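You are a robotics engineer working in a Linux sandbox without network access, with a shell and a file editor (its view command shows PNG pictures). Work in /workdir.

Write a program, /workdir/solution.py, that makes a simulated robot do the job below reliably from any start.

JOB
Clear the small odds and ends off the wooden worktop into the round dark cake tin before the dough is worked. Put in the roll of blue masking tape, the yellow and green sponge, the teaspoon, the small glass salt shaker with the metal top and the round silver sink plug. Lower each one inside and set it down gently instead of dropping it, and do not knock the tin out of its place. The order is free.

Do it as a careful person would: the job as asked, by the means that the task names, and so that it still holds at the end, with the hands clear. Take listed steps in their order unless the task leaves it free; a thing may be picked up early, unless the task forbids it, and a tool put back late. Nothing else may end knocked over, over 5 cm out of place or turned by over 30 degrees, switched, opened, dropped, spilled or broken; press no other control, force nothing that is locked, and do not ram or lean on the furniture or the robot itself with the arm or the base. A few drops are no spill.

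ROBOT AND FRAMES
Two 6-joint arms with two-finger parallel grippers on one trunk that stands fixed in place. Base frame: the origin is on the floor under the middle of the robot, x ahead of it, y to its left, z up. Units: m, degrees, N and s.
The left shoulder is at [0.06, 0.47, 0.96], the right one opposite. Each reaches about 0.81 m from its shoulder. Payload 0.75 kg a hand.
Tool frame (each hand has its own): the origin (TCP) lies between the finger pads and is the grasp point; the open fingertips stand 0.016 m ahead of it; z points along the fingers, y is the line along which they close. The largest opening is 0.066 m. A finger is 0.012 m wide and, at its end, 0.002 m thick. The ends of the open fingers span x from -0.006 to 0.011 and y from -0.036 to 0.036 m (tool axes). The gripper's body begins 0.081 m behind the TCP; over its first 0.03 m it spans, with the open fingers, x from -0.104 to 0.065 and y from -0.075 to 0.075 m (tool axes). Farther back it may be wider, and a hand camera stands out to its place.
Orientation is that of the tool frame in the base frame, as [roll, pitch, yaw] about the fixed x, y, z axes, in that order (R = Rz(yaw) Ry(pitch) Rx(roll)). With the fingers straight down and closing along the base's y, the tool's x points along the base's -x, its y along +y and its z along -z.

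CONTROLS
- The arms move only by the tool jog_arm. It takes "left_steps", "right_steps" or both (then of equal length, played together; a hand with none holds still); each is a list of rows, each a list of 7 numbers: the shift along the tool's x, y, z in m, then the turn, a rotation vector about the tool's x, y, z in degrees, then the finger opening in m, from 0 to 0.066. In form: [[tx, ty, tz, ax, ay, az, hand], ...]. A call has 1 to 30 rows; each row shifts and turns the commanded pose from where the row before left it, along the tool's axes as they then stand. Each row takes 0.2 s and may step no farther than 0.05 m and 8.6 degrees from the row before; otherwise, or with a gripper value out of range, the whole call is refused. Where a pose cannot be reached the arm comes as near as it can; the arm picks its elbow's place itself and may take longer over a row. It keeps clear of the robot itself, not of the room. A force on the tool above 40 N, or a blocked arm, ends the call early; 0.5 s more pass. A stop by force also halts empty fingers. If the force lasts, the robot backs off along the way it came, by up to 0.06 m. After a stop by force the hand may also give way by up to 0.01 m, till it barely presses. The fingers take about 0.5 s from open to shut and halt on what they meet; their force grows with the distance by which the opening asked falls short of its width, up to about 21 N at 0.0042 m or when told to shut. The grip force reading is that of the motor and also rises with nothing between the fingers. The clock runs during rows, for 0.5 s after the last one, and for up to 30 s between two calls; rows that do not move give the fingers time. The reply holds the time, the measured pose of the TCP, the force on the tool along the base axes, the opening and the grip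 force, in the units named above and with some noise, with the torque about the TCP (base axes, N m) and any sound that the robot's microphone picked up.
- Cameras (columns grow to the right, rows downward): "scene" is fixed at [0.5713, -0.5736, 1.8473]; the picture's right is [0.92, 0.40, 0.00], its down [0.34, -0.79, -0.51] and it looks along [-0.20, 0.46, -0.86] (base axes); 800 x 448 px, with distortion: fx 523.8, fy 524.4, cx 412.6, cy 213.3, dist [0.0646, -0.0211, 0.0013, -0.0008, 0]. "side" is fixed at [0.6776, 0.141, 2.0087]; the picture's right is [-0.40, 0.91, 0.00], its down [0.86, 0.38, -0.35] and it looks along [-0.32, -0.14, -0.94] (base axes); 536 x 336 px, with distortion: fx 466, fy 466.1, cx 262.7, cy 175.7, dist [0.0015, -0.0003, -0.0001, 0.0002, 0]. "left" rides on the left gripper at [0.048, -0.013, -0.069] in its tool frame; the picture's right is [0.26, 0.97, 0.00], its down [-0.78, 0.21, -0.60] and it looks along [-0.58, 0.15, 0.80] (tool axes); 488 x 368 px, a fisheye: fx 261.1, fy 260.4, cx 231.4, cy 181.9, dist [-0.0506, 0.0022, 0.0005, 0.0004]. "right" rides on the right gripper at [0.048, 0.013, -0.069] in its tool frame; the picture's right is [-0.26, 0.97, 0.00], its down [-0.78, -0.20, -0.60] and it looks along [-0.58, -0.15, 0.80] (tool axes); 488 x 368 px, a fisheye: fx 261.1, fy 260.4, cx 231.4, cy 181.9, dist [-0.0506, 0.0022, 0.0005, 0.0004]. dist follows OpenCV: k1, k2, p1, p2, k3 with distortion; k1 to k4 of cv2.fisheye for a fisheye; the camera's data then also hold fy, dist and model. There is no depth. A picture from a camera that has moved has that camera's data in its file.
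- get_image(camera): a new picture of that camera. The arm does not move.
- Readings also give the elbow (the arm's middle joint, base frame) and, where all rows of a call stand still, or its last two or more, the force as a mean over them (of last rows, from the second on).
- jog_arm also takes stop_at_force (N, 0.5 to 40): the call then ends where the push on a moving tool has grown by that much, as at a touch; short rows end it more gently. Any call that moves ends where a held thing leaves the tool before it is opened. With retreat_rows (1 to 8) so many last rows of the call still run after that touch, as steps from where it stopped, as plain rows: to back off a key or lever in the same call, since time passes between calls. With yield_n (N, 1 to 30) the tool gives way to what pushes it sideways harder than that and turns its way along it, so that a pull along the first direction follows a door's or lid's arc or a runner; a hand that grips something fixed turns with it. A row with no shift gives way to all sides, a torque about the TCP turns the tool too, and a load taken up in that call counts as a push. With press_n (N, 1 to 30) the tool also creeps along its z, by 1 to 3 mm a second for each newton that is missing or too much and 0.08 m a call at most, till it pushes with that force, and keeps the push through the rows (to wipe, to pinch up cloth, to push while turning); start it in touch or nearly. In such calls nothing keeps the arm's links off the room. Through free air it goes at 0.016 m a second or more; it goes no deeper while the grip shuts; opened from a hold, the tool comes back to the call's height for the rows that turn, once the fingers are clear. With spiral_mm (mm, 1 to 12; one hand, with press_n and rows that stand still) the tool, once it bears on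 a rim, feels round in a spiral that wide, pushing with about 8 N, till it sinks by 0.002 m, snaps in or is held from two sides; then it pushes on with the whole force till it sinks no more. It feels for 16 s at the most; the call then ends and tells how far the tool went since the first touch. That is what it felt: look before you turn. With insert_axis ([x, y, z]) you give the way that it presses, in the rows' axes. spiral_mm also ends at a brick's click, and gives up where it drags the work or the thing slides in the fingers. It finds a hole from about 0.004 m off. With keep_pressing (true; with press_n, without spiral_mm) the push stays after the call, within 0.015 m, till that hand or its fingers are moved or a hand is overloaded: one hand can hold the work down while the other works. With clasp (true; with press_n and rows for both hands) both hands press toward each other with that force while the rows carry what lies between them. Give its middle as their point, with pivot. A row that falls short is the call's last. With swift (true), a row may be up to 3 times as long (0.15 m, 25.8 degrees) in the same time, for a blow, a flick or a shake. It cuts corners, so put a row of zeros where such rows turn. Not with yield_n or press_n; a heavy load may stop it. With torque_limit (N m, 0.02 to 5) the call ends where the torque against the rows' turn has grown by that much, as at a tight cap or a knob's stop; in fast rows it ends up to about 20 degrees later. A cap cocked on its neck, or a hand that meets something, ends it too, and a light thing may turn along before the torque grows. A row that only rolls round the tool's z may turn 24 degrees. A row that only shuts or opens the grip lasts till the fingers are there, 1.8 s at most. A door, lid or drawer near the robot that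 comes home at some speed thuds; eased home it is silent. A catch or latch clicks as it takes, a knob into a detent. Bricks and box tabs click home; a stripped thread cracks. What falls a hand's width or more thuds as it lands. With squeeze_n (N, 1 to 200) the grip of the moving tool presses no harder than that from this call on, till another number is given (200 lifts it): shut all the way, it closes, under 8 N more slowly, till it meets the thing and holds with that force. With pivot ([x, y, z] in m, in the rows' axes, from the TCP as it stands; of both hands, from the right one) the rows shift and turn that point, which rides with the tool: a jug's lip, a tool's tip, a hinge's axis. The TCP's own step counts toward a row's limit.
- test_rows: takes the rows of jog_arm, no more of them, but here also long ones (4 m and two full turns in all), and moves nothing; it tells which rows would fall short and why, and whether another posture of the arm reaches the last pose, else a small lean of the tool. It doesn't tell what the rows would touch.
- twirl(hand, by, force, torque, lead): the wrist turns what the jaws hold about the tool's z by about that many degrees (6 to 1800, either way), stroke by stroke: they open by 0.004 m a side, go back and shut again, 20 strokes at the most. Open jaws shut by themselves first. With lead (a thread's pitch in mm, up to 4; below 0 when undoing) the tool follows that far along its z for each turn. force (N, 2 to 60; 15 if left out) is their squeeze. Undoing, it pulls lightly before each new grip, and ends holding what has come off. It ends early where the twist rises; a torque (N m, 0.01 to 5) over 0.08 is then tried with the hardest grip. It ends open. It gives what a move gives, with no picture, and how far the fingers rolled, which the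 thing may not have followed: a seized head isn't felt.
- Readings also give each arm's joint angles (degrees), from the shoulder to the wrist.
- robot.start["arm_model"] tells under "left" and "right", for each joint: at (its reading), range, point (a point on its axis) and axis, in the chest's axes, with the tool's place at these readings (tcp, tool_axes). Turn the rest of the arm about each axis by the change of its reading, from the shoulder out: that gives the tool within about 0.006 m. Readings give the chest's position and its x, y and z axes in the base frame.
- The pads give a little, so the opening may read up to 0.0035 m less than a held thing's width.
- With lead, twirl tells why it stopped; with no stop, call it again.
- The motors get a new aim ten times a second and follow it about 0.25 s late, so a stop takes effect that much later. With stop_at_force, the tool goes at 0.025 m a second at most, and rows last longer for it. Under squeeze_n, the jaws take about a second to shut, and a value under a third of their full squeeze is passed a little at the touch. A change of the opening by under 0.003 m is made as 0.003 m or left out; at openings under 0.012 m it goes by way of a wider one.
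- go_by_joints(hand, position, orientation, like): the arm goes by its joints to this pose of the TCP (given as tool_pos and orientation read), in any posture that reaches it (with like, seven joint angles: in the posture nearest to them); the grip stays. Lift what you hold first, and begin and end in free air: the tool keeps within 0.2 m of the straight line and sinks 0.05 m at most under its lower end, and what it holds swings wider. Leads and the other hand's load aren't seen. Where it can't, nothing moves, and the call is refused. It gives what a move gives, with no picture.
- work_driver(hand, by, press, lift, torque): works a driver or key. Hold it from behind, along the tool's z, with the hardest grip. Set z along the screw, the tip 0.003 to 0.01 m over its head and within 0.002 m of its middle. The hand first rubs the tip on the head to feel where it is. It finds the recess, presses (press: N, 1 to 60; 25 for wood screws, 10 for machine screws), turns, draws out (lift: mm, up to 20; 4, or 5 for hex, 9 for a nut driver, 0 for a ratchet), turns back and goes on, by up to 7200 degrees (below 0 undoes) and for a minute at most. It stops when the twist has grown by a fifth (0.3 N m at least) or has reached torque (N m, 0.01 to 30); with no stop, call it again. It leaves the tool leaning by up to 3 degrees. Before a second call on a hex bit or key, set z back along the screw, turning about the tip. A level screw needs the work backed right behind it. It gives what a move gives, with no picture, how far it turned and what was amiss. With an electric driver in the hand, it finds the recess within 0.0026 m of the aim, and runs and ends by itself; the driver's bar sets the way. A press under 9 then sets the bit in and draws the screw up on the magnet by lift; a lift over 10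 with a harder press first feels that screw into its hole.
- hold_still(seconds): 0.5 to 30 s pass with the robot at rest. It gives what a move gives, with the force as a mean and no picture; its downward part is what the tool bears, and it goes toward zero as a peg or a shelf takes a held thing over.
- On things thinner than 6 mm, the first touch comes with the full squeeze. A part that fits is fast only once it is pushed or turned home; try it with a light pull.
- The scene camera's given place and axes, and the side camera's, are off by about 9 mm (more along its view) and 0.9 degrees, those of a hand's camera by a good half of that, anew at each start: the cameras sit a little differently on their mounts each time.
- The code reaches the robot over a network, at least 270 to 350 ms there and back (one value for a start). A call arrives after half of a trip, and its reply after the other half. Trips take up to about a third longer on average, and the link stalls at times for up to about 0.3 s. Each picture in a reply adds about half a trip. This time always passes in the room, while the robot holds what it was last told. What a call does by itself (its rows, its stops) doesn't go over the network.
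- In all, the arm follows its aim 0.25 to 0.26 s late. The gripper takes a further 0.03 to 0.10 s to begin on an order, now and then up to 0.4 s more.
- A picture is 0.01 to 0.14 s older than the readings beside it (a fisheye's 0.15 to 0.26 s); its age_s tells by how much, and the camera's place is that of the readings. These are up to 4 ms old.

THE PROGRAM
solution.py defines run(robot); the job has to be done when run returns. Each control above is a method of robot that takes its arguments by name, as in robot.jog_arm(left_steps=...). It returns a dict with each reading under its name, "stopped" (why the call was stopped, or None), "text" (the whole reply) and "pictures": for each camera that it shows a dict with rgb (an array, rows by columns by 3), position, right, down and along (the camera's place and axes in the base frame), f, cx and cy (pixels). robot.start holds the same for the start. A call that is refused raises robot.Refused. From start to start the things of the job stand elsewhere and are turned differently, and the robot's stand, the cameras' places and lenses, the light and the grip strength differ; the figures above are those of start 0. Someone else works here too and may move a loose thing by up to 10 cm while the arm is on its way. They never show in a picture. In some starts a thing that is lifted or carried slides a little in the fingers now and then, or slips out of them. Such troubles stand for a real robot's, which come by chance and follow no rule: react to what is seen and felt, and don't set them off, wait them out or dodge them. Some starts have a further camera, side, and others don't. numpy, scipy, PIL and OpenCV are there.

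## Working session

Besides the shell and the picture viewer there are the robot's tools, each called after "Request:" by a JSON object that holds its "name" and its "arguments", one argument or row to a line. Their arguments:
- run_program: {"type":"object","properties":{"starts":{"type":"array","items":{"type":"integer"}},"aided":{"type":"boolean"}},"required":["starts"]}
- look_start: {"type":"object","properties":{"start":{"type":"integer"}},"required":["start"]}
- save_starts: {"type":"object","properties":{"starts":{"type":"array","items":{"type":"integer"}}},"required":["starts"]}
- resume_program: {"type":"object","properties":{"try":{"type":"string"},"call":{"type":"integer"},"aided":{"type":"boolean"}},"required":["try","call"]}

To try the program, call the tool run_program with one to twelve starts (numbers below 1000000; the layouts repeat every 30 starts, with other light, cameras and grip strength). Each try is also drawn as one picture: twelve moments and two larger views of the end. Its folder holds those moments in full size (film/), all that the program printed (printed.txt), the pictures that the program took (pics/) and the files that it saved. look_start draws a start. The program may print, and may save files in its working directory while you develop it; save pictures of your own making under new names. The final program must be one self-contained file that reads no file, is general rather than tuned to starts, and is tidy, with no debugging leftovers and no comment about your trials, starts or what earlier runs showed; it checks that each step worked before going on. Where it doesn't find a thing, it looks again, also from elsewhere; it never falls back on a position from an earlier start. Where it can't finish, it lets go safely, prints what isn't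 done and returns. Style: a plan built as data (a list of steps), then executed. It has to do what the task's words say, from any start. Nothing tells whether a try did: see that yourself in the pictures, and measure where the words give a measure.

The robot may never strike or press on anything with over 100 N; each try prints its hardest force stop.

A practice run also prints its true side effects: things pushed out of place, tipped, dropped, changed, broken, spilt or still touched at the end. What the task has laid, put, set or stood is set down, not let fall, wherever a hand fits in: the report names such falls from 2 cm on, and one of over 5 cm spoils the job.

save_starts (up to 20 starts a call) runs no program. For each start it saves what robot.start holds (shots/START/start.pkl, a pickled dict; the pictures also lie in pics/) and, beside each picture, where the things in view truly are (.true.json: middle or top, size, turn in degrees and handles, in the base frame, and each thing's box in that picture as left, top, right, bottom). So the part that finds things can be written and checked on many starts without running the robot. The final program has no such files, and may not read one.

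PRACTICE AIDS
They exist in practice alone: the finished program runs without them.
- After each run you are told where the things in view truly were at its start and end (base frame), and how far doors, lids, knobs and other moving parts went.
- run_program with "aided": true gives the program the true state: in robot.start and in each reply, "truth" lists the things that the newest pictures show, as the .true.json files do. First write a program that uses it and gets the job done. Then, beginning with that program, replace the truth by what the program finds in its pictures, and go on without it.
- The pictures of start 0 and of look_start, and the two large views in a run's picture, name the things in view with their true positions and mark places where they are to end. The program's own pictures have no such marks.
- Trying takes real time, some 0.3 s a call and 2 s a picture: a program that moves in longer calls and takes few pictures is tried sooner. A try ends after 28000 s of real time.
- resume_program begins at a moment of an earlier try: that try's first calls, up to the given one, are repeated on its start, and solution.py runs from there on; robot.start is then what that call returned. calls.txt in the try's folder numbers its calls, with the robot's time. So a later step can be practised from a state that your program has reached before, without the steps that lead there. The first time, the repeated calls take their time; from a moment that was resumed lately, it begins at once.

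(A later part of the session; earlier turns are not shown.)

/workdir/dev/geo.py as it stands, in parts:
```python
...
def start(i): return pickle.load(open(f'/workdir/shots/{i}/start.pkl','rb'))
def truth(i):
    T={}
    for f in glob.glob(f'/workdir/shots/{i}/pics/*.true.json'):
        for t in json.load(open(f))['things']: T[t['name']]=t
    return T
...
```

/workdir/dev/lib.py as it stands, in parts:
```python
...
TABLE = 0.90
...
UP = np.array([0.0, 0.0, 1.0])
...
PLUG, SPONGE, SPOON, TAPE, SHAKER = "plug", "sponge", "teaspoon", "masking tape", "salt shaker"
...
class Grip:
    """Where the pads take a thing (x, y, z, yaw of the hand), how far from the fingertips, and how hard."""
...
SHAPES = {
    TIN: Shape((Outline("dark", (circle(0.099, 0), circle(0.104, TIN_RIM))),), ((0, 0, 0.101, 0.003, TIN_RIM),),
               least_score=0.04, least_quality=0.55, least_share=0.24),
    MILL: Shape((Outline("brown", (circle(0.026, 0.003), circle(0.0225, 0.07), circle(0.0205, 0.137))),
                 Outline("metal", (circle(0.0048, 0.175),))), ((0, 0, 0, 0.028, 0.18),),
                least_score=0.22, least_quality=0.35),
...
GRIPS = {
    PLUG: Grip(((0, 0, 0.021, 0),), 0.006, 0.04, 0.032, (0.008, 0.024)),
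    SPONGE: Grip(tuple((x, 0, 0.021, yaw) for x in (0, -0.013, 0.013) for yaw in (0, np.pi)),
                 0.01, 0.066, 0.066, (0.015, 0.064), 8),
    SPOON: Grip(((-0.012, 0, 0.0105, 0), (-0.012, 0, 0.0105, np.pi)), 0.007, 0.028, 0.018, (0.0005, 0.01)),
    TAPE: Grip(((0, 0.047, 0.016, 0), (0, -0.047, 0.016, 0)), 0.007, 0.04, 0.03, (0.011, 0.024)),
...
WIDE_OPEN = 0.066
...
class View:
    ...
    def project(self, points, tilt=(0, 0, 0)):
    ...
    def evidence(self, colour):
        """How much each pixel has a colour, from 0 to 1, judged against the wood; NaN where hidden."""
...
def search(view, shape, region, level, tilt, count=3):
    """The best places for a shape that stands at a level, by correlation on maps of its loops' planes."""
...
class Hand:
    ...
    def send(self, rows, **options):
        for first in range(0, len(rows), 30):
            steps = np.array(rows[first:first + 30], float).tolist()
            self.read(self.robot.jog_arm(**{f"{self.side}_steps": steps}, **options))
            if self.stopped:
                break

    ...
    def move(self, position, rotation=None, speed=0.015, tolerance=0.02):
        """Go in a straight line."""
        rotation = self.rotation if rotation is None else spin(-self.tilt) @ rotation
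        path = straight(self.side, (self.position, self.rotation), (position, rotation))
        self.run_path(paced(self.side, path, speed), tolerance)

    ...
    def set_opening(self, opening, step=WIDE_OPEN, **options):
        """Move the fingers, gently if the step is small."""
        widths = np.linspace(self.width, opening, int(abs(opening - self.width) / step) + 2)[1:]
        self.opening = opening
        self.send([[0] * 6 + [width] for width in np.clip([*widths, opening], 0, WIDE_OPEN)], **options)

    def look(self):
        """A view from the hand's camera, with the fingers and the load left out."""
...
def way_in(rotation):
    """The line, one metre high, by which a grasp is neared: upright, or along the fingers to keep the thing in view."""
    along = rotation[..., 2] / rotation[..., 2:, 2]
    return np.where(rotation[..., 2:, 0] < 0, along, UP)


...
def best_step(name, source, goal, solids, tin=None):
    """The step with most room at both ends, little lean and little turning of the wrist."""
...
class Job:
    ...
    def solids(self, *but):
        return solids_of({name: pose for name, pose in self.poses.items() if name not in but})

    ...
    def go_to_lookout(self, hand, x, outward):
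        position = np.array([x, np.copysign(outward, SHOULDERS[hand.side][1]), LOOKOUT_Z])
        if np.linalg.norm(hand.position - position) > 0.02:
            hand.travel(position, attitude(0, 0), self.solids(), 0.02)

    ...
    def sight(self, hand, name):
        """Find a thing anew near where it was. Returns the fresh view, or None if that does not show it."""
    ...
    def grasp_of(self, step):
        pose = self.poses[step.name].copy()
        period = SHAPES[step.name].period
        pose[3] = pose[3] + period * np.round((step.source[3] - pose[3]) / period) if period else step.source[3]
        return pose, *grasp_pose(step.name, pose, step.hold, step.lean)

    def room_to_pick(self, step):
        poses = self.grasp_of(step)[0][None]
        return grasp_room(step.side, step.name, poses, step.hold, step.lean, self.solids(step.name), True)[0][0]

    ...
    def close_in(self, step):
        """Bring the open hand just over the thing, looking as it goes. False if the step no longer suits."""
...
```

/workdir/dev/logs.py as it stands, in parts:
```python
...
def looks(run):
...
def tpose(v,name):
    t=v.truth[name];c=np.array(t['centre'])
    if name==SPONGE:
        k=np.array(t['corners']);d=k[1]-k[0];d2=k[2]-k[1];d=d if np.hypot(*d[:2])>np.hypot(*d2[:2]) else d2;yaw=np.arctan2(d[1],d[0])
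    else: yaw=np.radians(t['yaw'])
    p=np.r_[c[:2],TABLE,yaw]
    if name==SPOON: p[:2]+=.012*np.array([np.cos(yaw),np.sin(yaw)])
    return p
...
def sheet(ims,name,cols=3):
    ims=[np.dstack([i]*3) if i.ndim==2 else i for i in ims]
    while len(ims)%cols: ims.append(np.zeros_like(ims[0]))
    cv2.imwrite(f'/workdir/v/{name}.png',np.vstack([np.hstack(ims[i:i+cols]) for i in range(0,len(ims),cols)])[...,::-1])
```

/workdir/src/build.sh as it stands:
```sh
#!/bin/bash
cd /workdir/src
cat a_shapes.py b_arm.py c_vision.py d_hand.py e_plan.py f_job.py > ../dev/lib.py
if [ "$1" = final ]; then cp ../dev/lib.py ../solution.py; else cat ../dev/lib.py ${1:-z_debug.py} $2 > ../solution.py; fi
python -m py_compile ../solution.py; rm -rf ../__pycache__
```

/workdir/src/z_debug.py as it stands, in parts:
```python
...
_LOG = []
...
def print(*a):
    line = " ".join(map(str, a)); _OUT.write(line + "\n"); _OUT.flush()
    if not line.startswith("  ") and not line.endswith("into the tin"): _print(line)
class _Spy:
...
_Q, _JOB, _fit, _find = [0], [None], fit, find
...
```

View /workdir/v/w3.png

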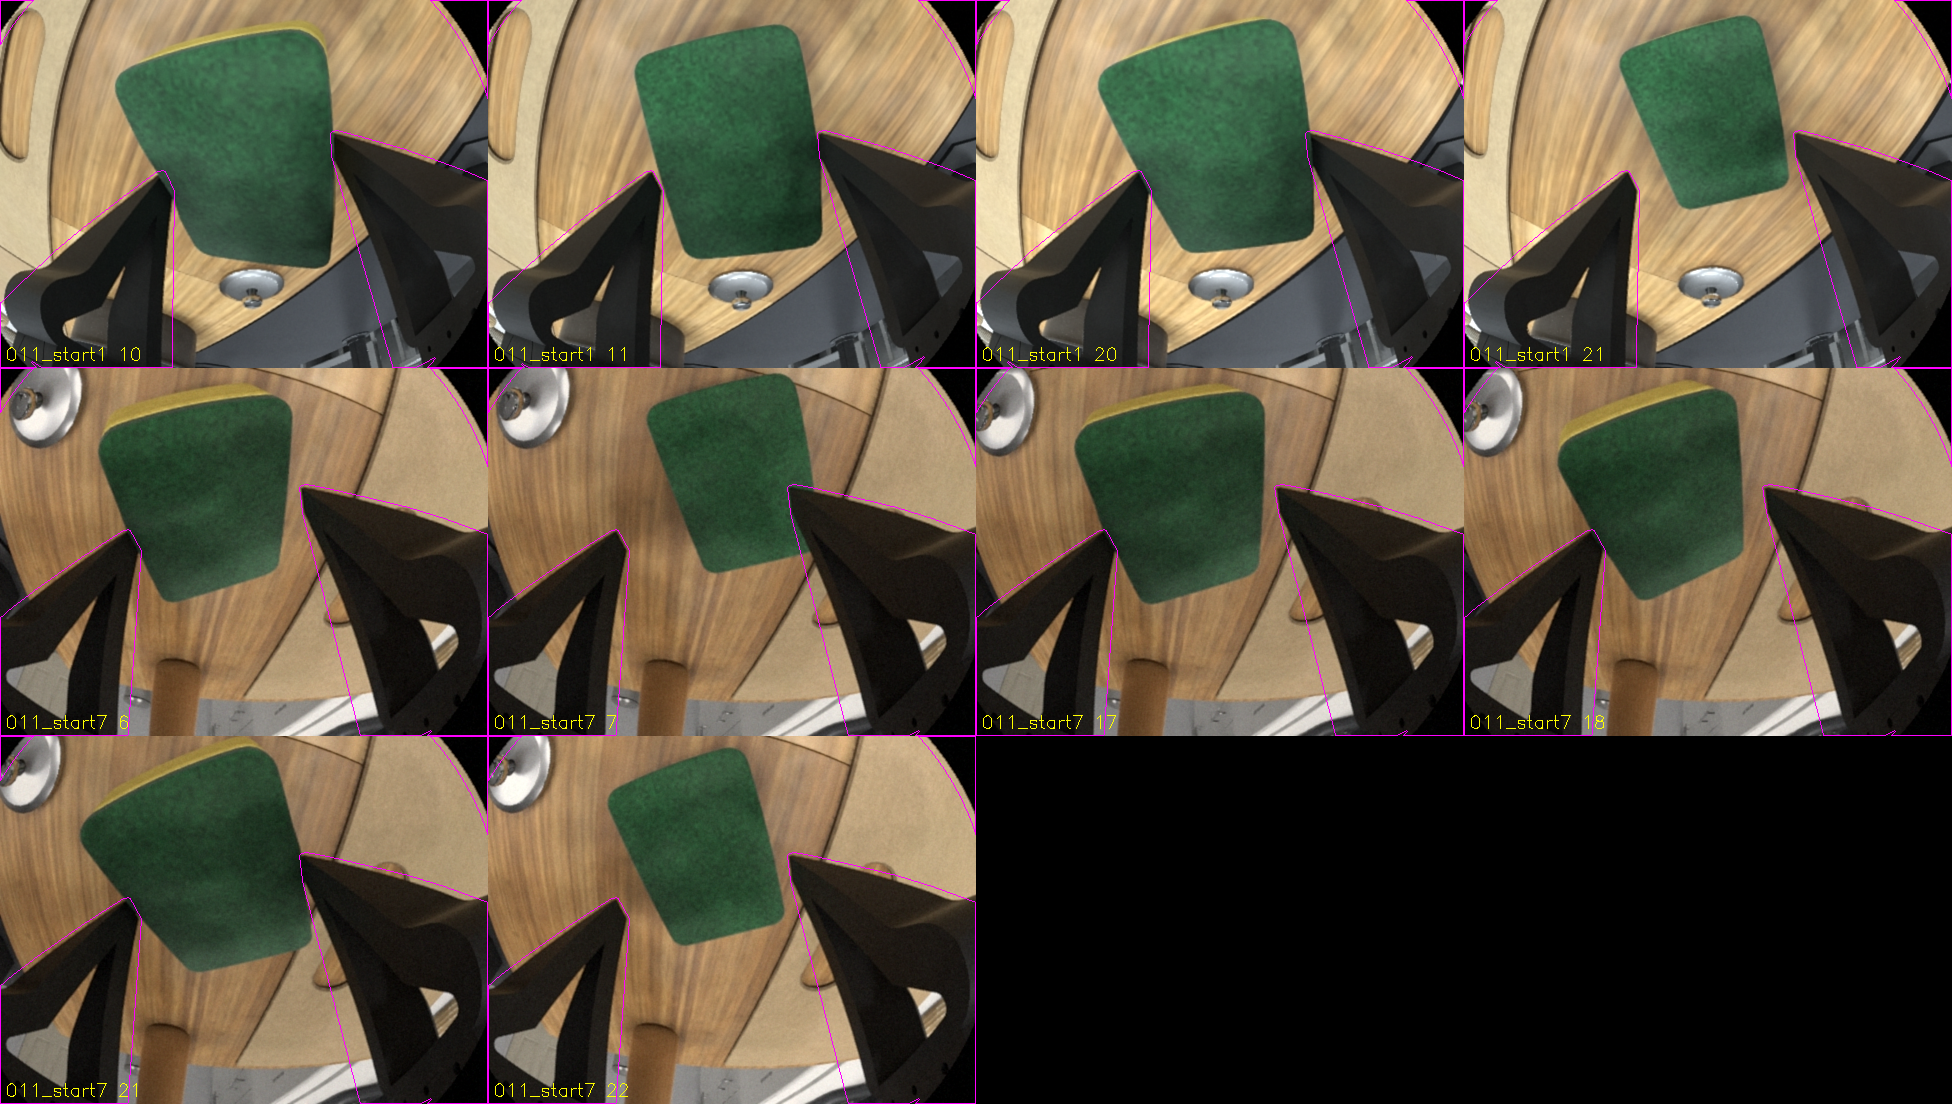

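```bash
cd /workdir; ls -la --time-style=full-iso runs/011_start1 runs/011_start7 | cut -c30-; head -5 runs/011_start1/calls.txt; ls -la --time-style=full-iso runs/011_start1/pics | head -20 | cut -c30-; for r in runs/010*; do ls -la --time-style=full-iso $r | grep 'printed\|solution' | cut -c30-; tail -1 $r/printed.txt; done
```

```text
 4096 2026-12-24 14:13:19.944466986 +0000 .
 4096 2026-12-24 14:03:06.500441112 +0000 ..
 1923 1970-01-01 00:00:00.000000000 +0000 calls.txt
 4096 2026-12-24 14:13:19.932466985 +0000 film
52684 1970-01-01 00:00:00.000000000 +0000 film.png
 9788 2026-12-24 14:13:01.972466228 +0000 full.txt
29764 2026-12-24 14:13:01.980466228 +0000 log.pkl
 4096 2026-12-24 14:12:37.491587705 +0000 pics
 2265 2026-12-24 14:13:01.972466228 +0000 printed.txt
61050 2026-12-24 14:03:06.505565805 +0000 solution.py



 4096 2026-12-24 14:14:55.892471033 +0000 .
 4096 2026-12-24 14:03:06.500441112 +0000 ..
 2184 1970-01-01 00:00:00.000000000 +0000 calls.txt
 4096 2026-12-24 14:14:55.876471032 +0000 film
88614 1970-01-01 00:00:00.000000000 +0000 film.png
11110 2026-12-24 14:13:58.560468615 +0000 full.txt
85122 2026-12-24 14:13:58.568468615 +0000 log.pkl
 4096 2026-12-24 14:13:37.788089923 +0000 pics
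 2593 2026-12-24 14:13:58.560468615 +0000 printed.txt
61050 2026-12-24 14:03:06.002666085 +0000 solution.py
1 2.9 s jog_arm
2 3.2 s get_image
3 5.7 s jog_arm
4 6.0 s get_image
5 13.1 s jog_arm

96 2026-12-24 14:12:37.491587705 +0000 .
96 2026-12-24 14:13:19.944466986 +0000 ..
74 1970-01-01 00:00:00.000000000 +0000 000_left.json
34 1970-01-01 00:00:00.000000000 +0000 000_left.png
76 1970-01-01 00:00:00.000000000 +0000 000_right.json
44 1970-01-01 00:00:00.000000000 +0000 000_right.png
76 1970-01-01 00:00:00.000000000 +0000 000_scene.json
17 1970-01-01 00:00:00.000000000 +0000 000_scene.png
76 1970-01-01 00:00:00.000000000 +0000 000_side.json
81 1970-01-01 00:00:00.000000000 +0000 000_side.png
73 1970-01-01 00:00:00.000000000 +0000 002_right.json
81 1970-01-01 00:00:00.000000000 +0000 002_right.png
75 1970-01-01 00:00:00.000000000 +0000 005_right.json
11 1970-01-01 00:00:00.000000000 +0000 005_right.png
77 1970-01-01 00:00:00.000000000 +0000 008_right.json
56 1970-01-01 00:00:00.000000000 +0000 008_right.png
75 1970-01-01 00:00:00.000000000 +0000 010_right.json
48 1970-01-01 00:00:00.000000000 +0000 010_right.png
78 1970-01-01 00:00:00.000000000 +0000 022_right.json
  452 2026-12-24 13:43:47.073625545 +0000 printed.txt
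57756 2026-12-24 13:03:32.035128696 +0000 solution.py
cpu 249 robot 1249.0
  934 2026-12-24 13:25:45.509974921 +0000 printed.txt
57756 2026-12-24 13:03:31.359150213 +0000 solution.py
cpu 132 robot 791.5
 2379 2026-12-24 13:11:01.077296856 +0000 printed.txt
57756 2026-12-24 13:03:32.116628094 +0000 solution.py
cpu 65 robot 330.0
  2172 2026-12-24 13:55:50.976422742 +0000 printed.txt
 57756 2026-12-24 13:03:31.948252574 +0000 solution.py
cpu 271 robot 1528.1
```

```bash
cd /workdir; cat > dev/w4.py <<'E'
from logs import *
ims=[]
for r,ids in [('010_start2',[8,21,33,80,82,91,92]),('010_start1',None),('010_start7',None)]:
    L=looks(r)
    if ids is None:
        ids=[i for i,v in enumerate(L) if v.load is None and SHAKER in v.poses and np.linalg.norm(v.pivot[:2]-v.poses[SHAKER][:2])<0.14 and v.pivot[2]<1.12]
        ids=ids[::max(1,len(ids)//4)][:4]
    for i in ids:
        v=L[i];p=tpose(v,SHAKER);c=v.project(p[:3]+[0,0,.05],v.tilt)
        x,y=np.clip(c.astype(int),70,[488-70,368-70])
        im=v.picture['rgb'][y-70:y+70,x-70:x+70];e=np.nan_to_num(v.evidence('metal'))[y-70:y+70,x-70:x+70]
        ims+=[cv2.resize(im,None,fx=2.2,fy=2.2,interpolation=cv2.INTER_CUBIC),cv2.resize((e*255).astype(np.uint8),None,fx=2.2,fy=2.2,interpolation=cv2.INTER_CUBIC)]
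sheet(ims,'w4',6)
E
cd dev; python w4.py
```

```text
(no output)
```

View /workdir/v/w4.png

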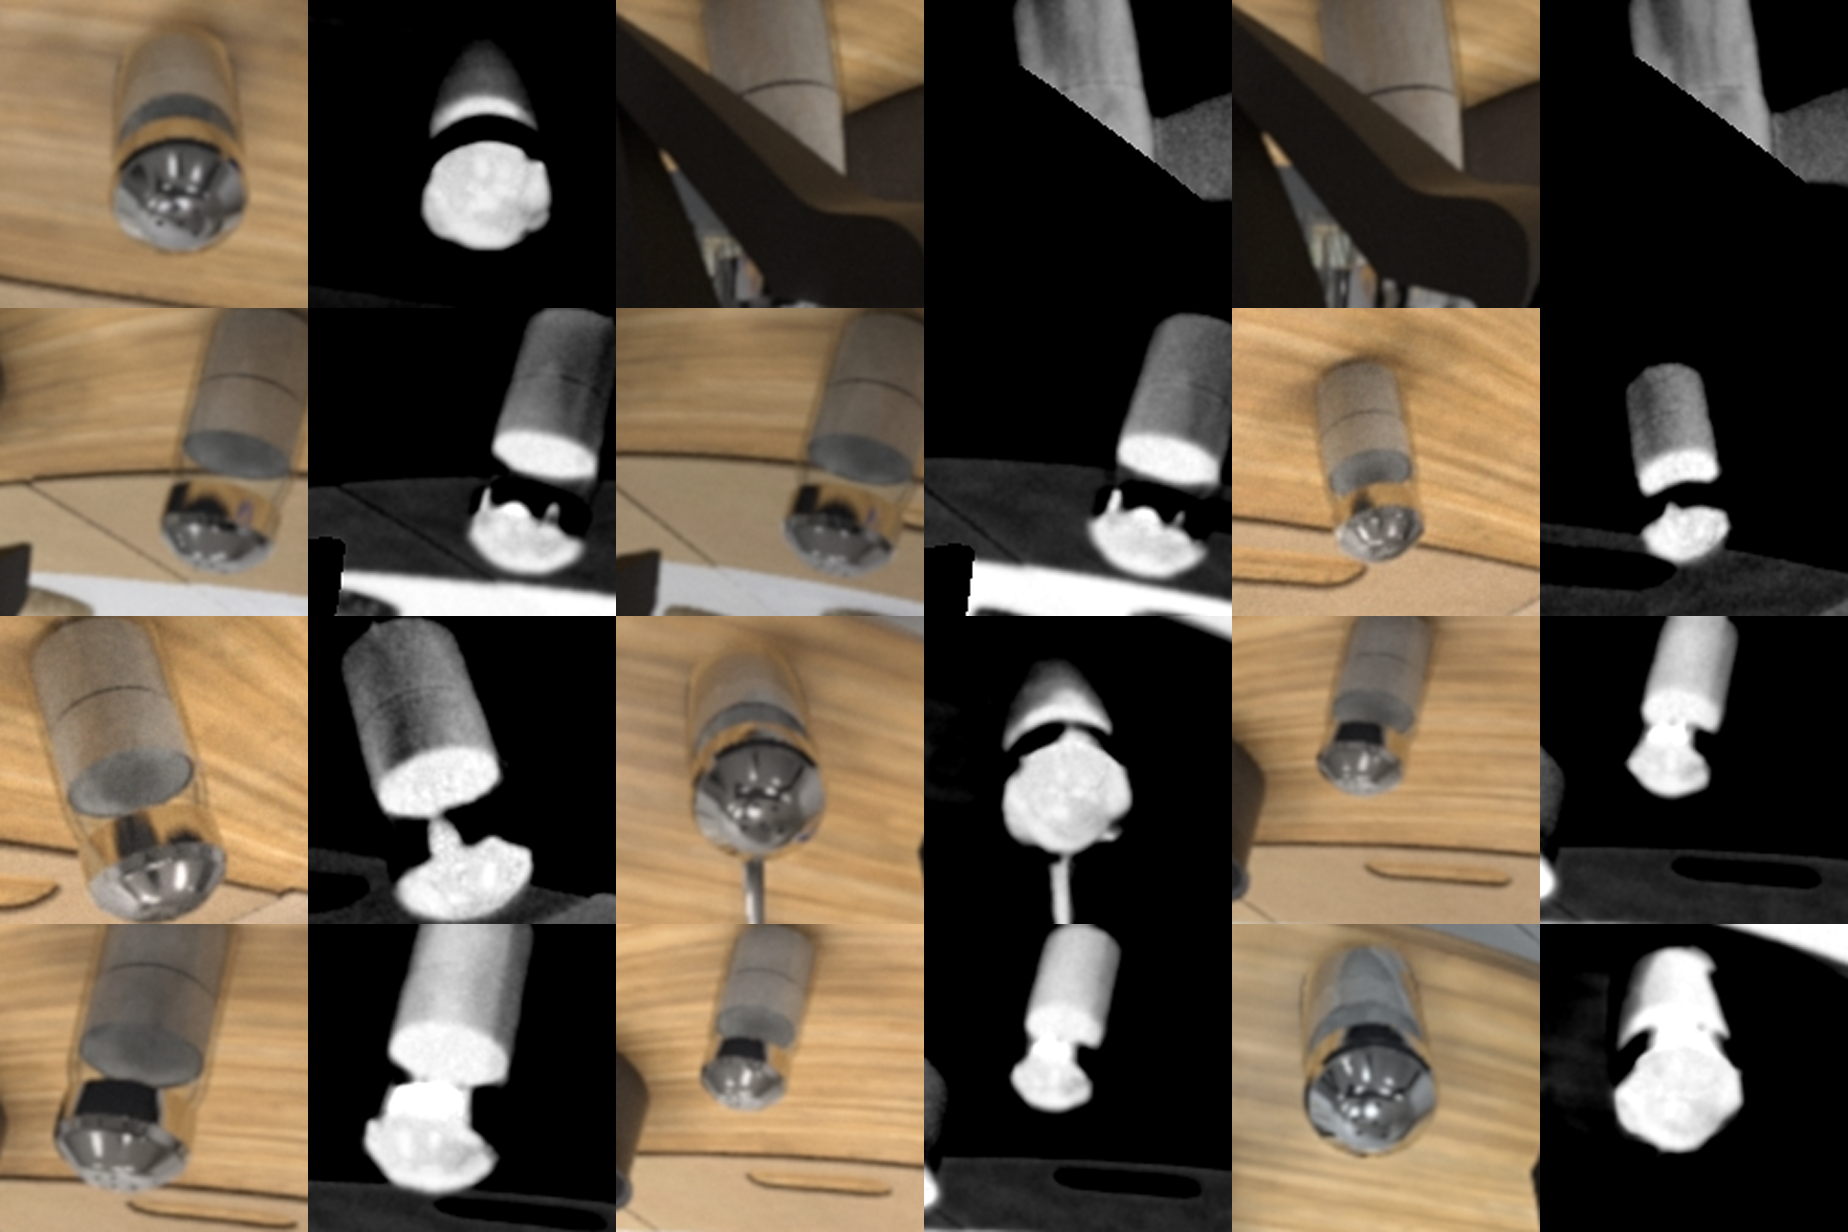

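```bash
cd /workdir/src; cat > x1.py <<'E'


def run(robot):
    import os, re
    S = int(re.search(r"start(\d+)", os.getcwd()).group(1))
    _JOB[0] = job = Job(_Spy(robot)); hand = job.hands["right"]; spy = job.robot
    def tp():
        t = spy.truth[SPONGE]; k = np.array(t['corners']); d = k[1]-k[0]; d2 = k[2]-k[1]
        d = d if np.hypot(*d[:2]) > np.hypot(*d2[:2]) else d2
        return np.r_[t['centre'][:2], TABLE, np.arctan2(d[1], d[0])]
    def up(): return spy.truth[SPONGE]["centre"][2] > 0.9185
    def rows(rs):
        before = hand.joints; hand.send(rs, swift=True); hand.aim = hand.aim + hand.joints - before
    corner = S % 3 == 0
    try:
        job.go_to_lookout(hand, 0.29, 0.3); hand.look()
        job.go_to_lookout(hand, 0.29, 0.4); hand.look()
        for n in SHAPES:
            t = spy.truth.get(n)
            if t and n != SPONGE: job.poses[n] = np.r_[t["centre"][:2], TABLE, np.radians(t.get("yaw", 0))]
        job.poses[SPONGE] = tp()
        if corner:
            d = 0.019 / 2 ** 0.5
            GRIPS[SPONGE] = Grip(tuple((0.047 - d, s * (0.033 - d), 0.021, s * np.pi / 4 + y) for s in (1, -1) for y in (0, np.pi)), 0.01, 0.066, 0.066, (0.01, 0.06), 4)
        else:
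            GRIPS[SPONGE] = Grip(tuple((0, 0, 0.024, y) for y in (0, np.pi)), 0.01, 0.066, 0.066, (0.01, 0.06), 4)
        step = best_step(SPONGE, job.poses[SPONGE], job.poses[SPONGE], job.solids(SPONGE))
        print("corner" if corner else "side", step.side, round(np.degrees(step.lean)))
        if not job.close_in(step): print("close_in failed")
        for cycle in range(8):
          try:
            mode = ("plain", "pump", "shake", "quick")[(cycle + S) % 4]
            if cycle:
                job.poses[SPONGE] = tp(); job.sight(hand, SPONGE)
            pose, position, rotation = job.grasp_of(step)
            if job.room_to_pick(step) < 0.003: print("no room"); break
            hand.move(position + (0.955 - position[2]) * way_in(rotation), rotation)
            hand.move(position, rotation, speed=0.006, tolerance=0.01)
            z0 = hand.position[2]; off = ((hand.position - position) @ rotation * 1e3).round(1)
            hand.set_opening(0, squeeze_n=5)
            hand.move(hand.position + 0.03 * UP, speed=0.01)
            w = hand.width; g = _LOG[-1][2]["right_gripper_force"]
            hand.look(); held = spy.truth[SPONGE]["centre"][2]
            hand.move(np.r_[hand.position[:2], z0 + 0.001], speed=0.008)
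            rise = hand.rotation.T @ UP * 0.001
            if mode == "quick": rows([[*rise * 3, 0, 0, 0, WIDE_OPEN]] * 3); hand.opening = WIDE_OPEN
            else: hand.set_opening(WIDE_OPEN, 0.004)
            if mode == "pump": rows([[*rise * 2, 0, 0, 0, x] for x in (.06, .066, .066, .06, .066, .066, .06, .066, .066)])
            if mode == "shake": rows([[*(rise * 2 + [0, s * 0.005, 0]), 0, 0, 0, .066] for s in (1, -2, 2, -2, 2, -2, 2, -2, 1)])
            hand.move(np.r_[hand.position[:2], z0 + 0.034], speed=0.008)
            hand.look()
            print(f"{cycle} {mode} off{off} w{w * 1e3:.1f} g{g} held {held} after {spy.truth[SPONGE]['centre'][2]}", "STUCK" if up() else "")
            for k in range(5):
                if not up(): break
                fix = ("touch", "shake", "push")[(k + S + cycle) % 3]
                zs = spy.truth[SPONGE]["centre"][2] - 0.916
                hand.move(hand.position - (zs + 0.002) * UP, speed=0.01)
                if fix == "shake": rows([[0, s * 0.008, 0, 0, 0, 0, WIDE_OPEN] for s in (1, -2, 2, -2, 1)])
                if fix == "push": hand.set_opening(0.056); hand.set_opening(WIDE_OPEN)
                hand.move(np.r_[hand.position[:2], z0 + 0.034], speed=0.035)
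                hand.look(); print(" retry", fix, spy.truth[SPONGE]["centre"][2])
          except Setback as s:
            print(cycle, "setback", str(s)[:110]); hand.set_opening(WIDE_OPEN); hand.move(np.r_[hand.position[:2], 0.97], tolerance=1); hand.look()
    except Exception: print(_tb.format_exc())
    finally: print("robot", spy.t); _pk.dump(_LOG, open("log.pkl", "wb"))
E
./build.sh z_debug.py x1.py
```

```text
(no output)
```

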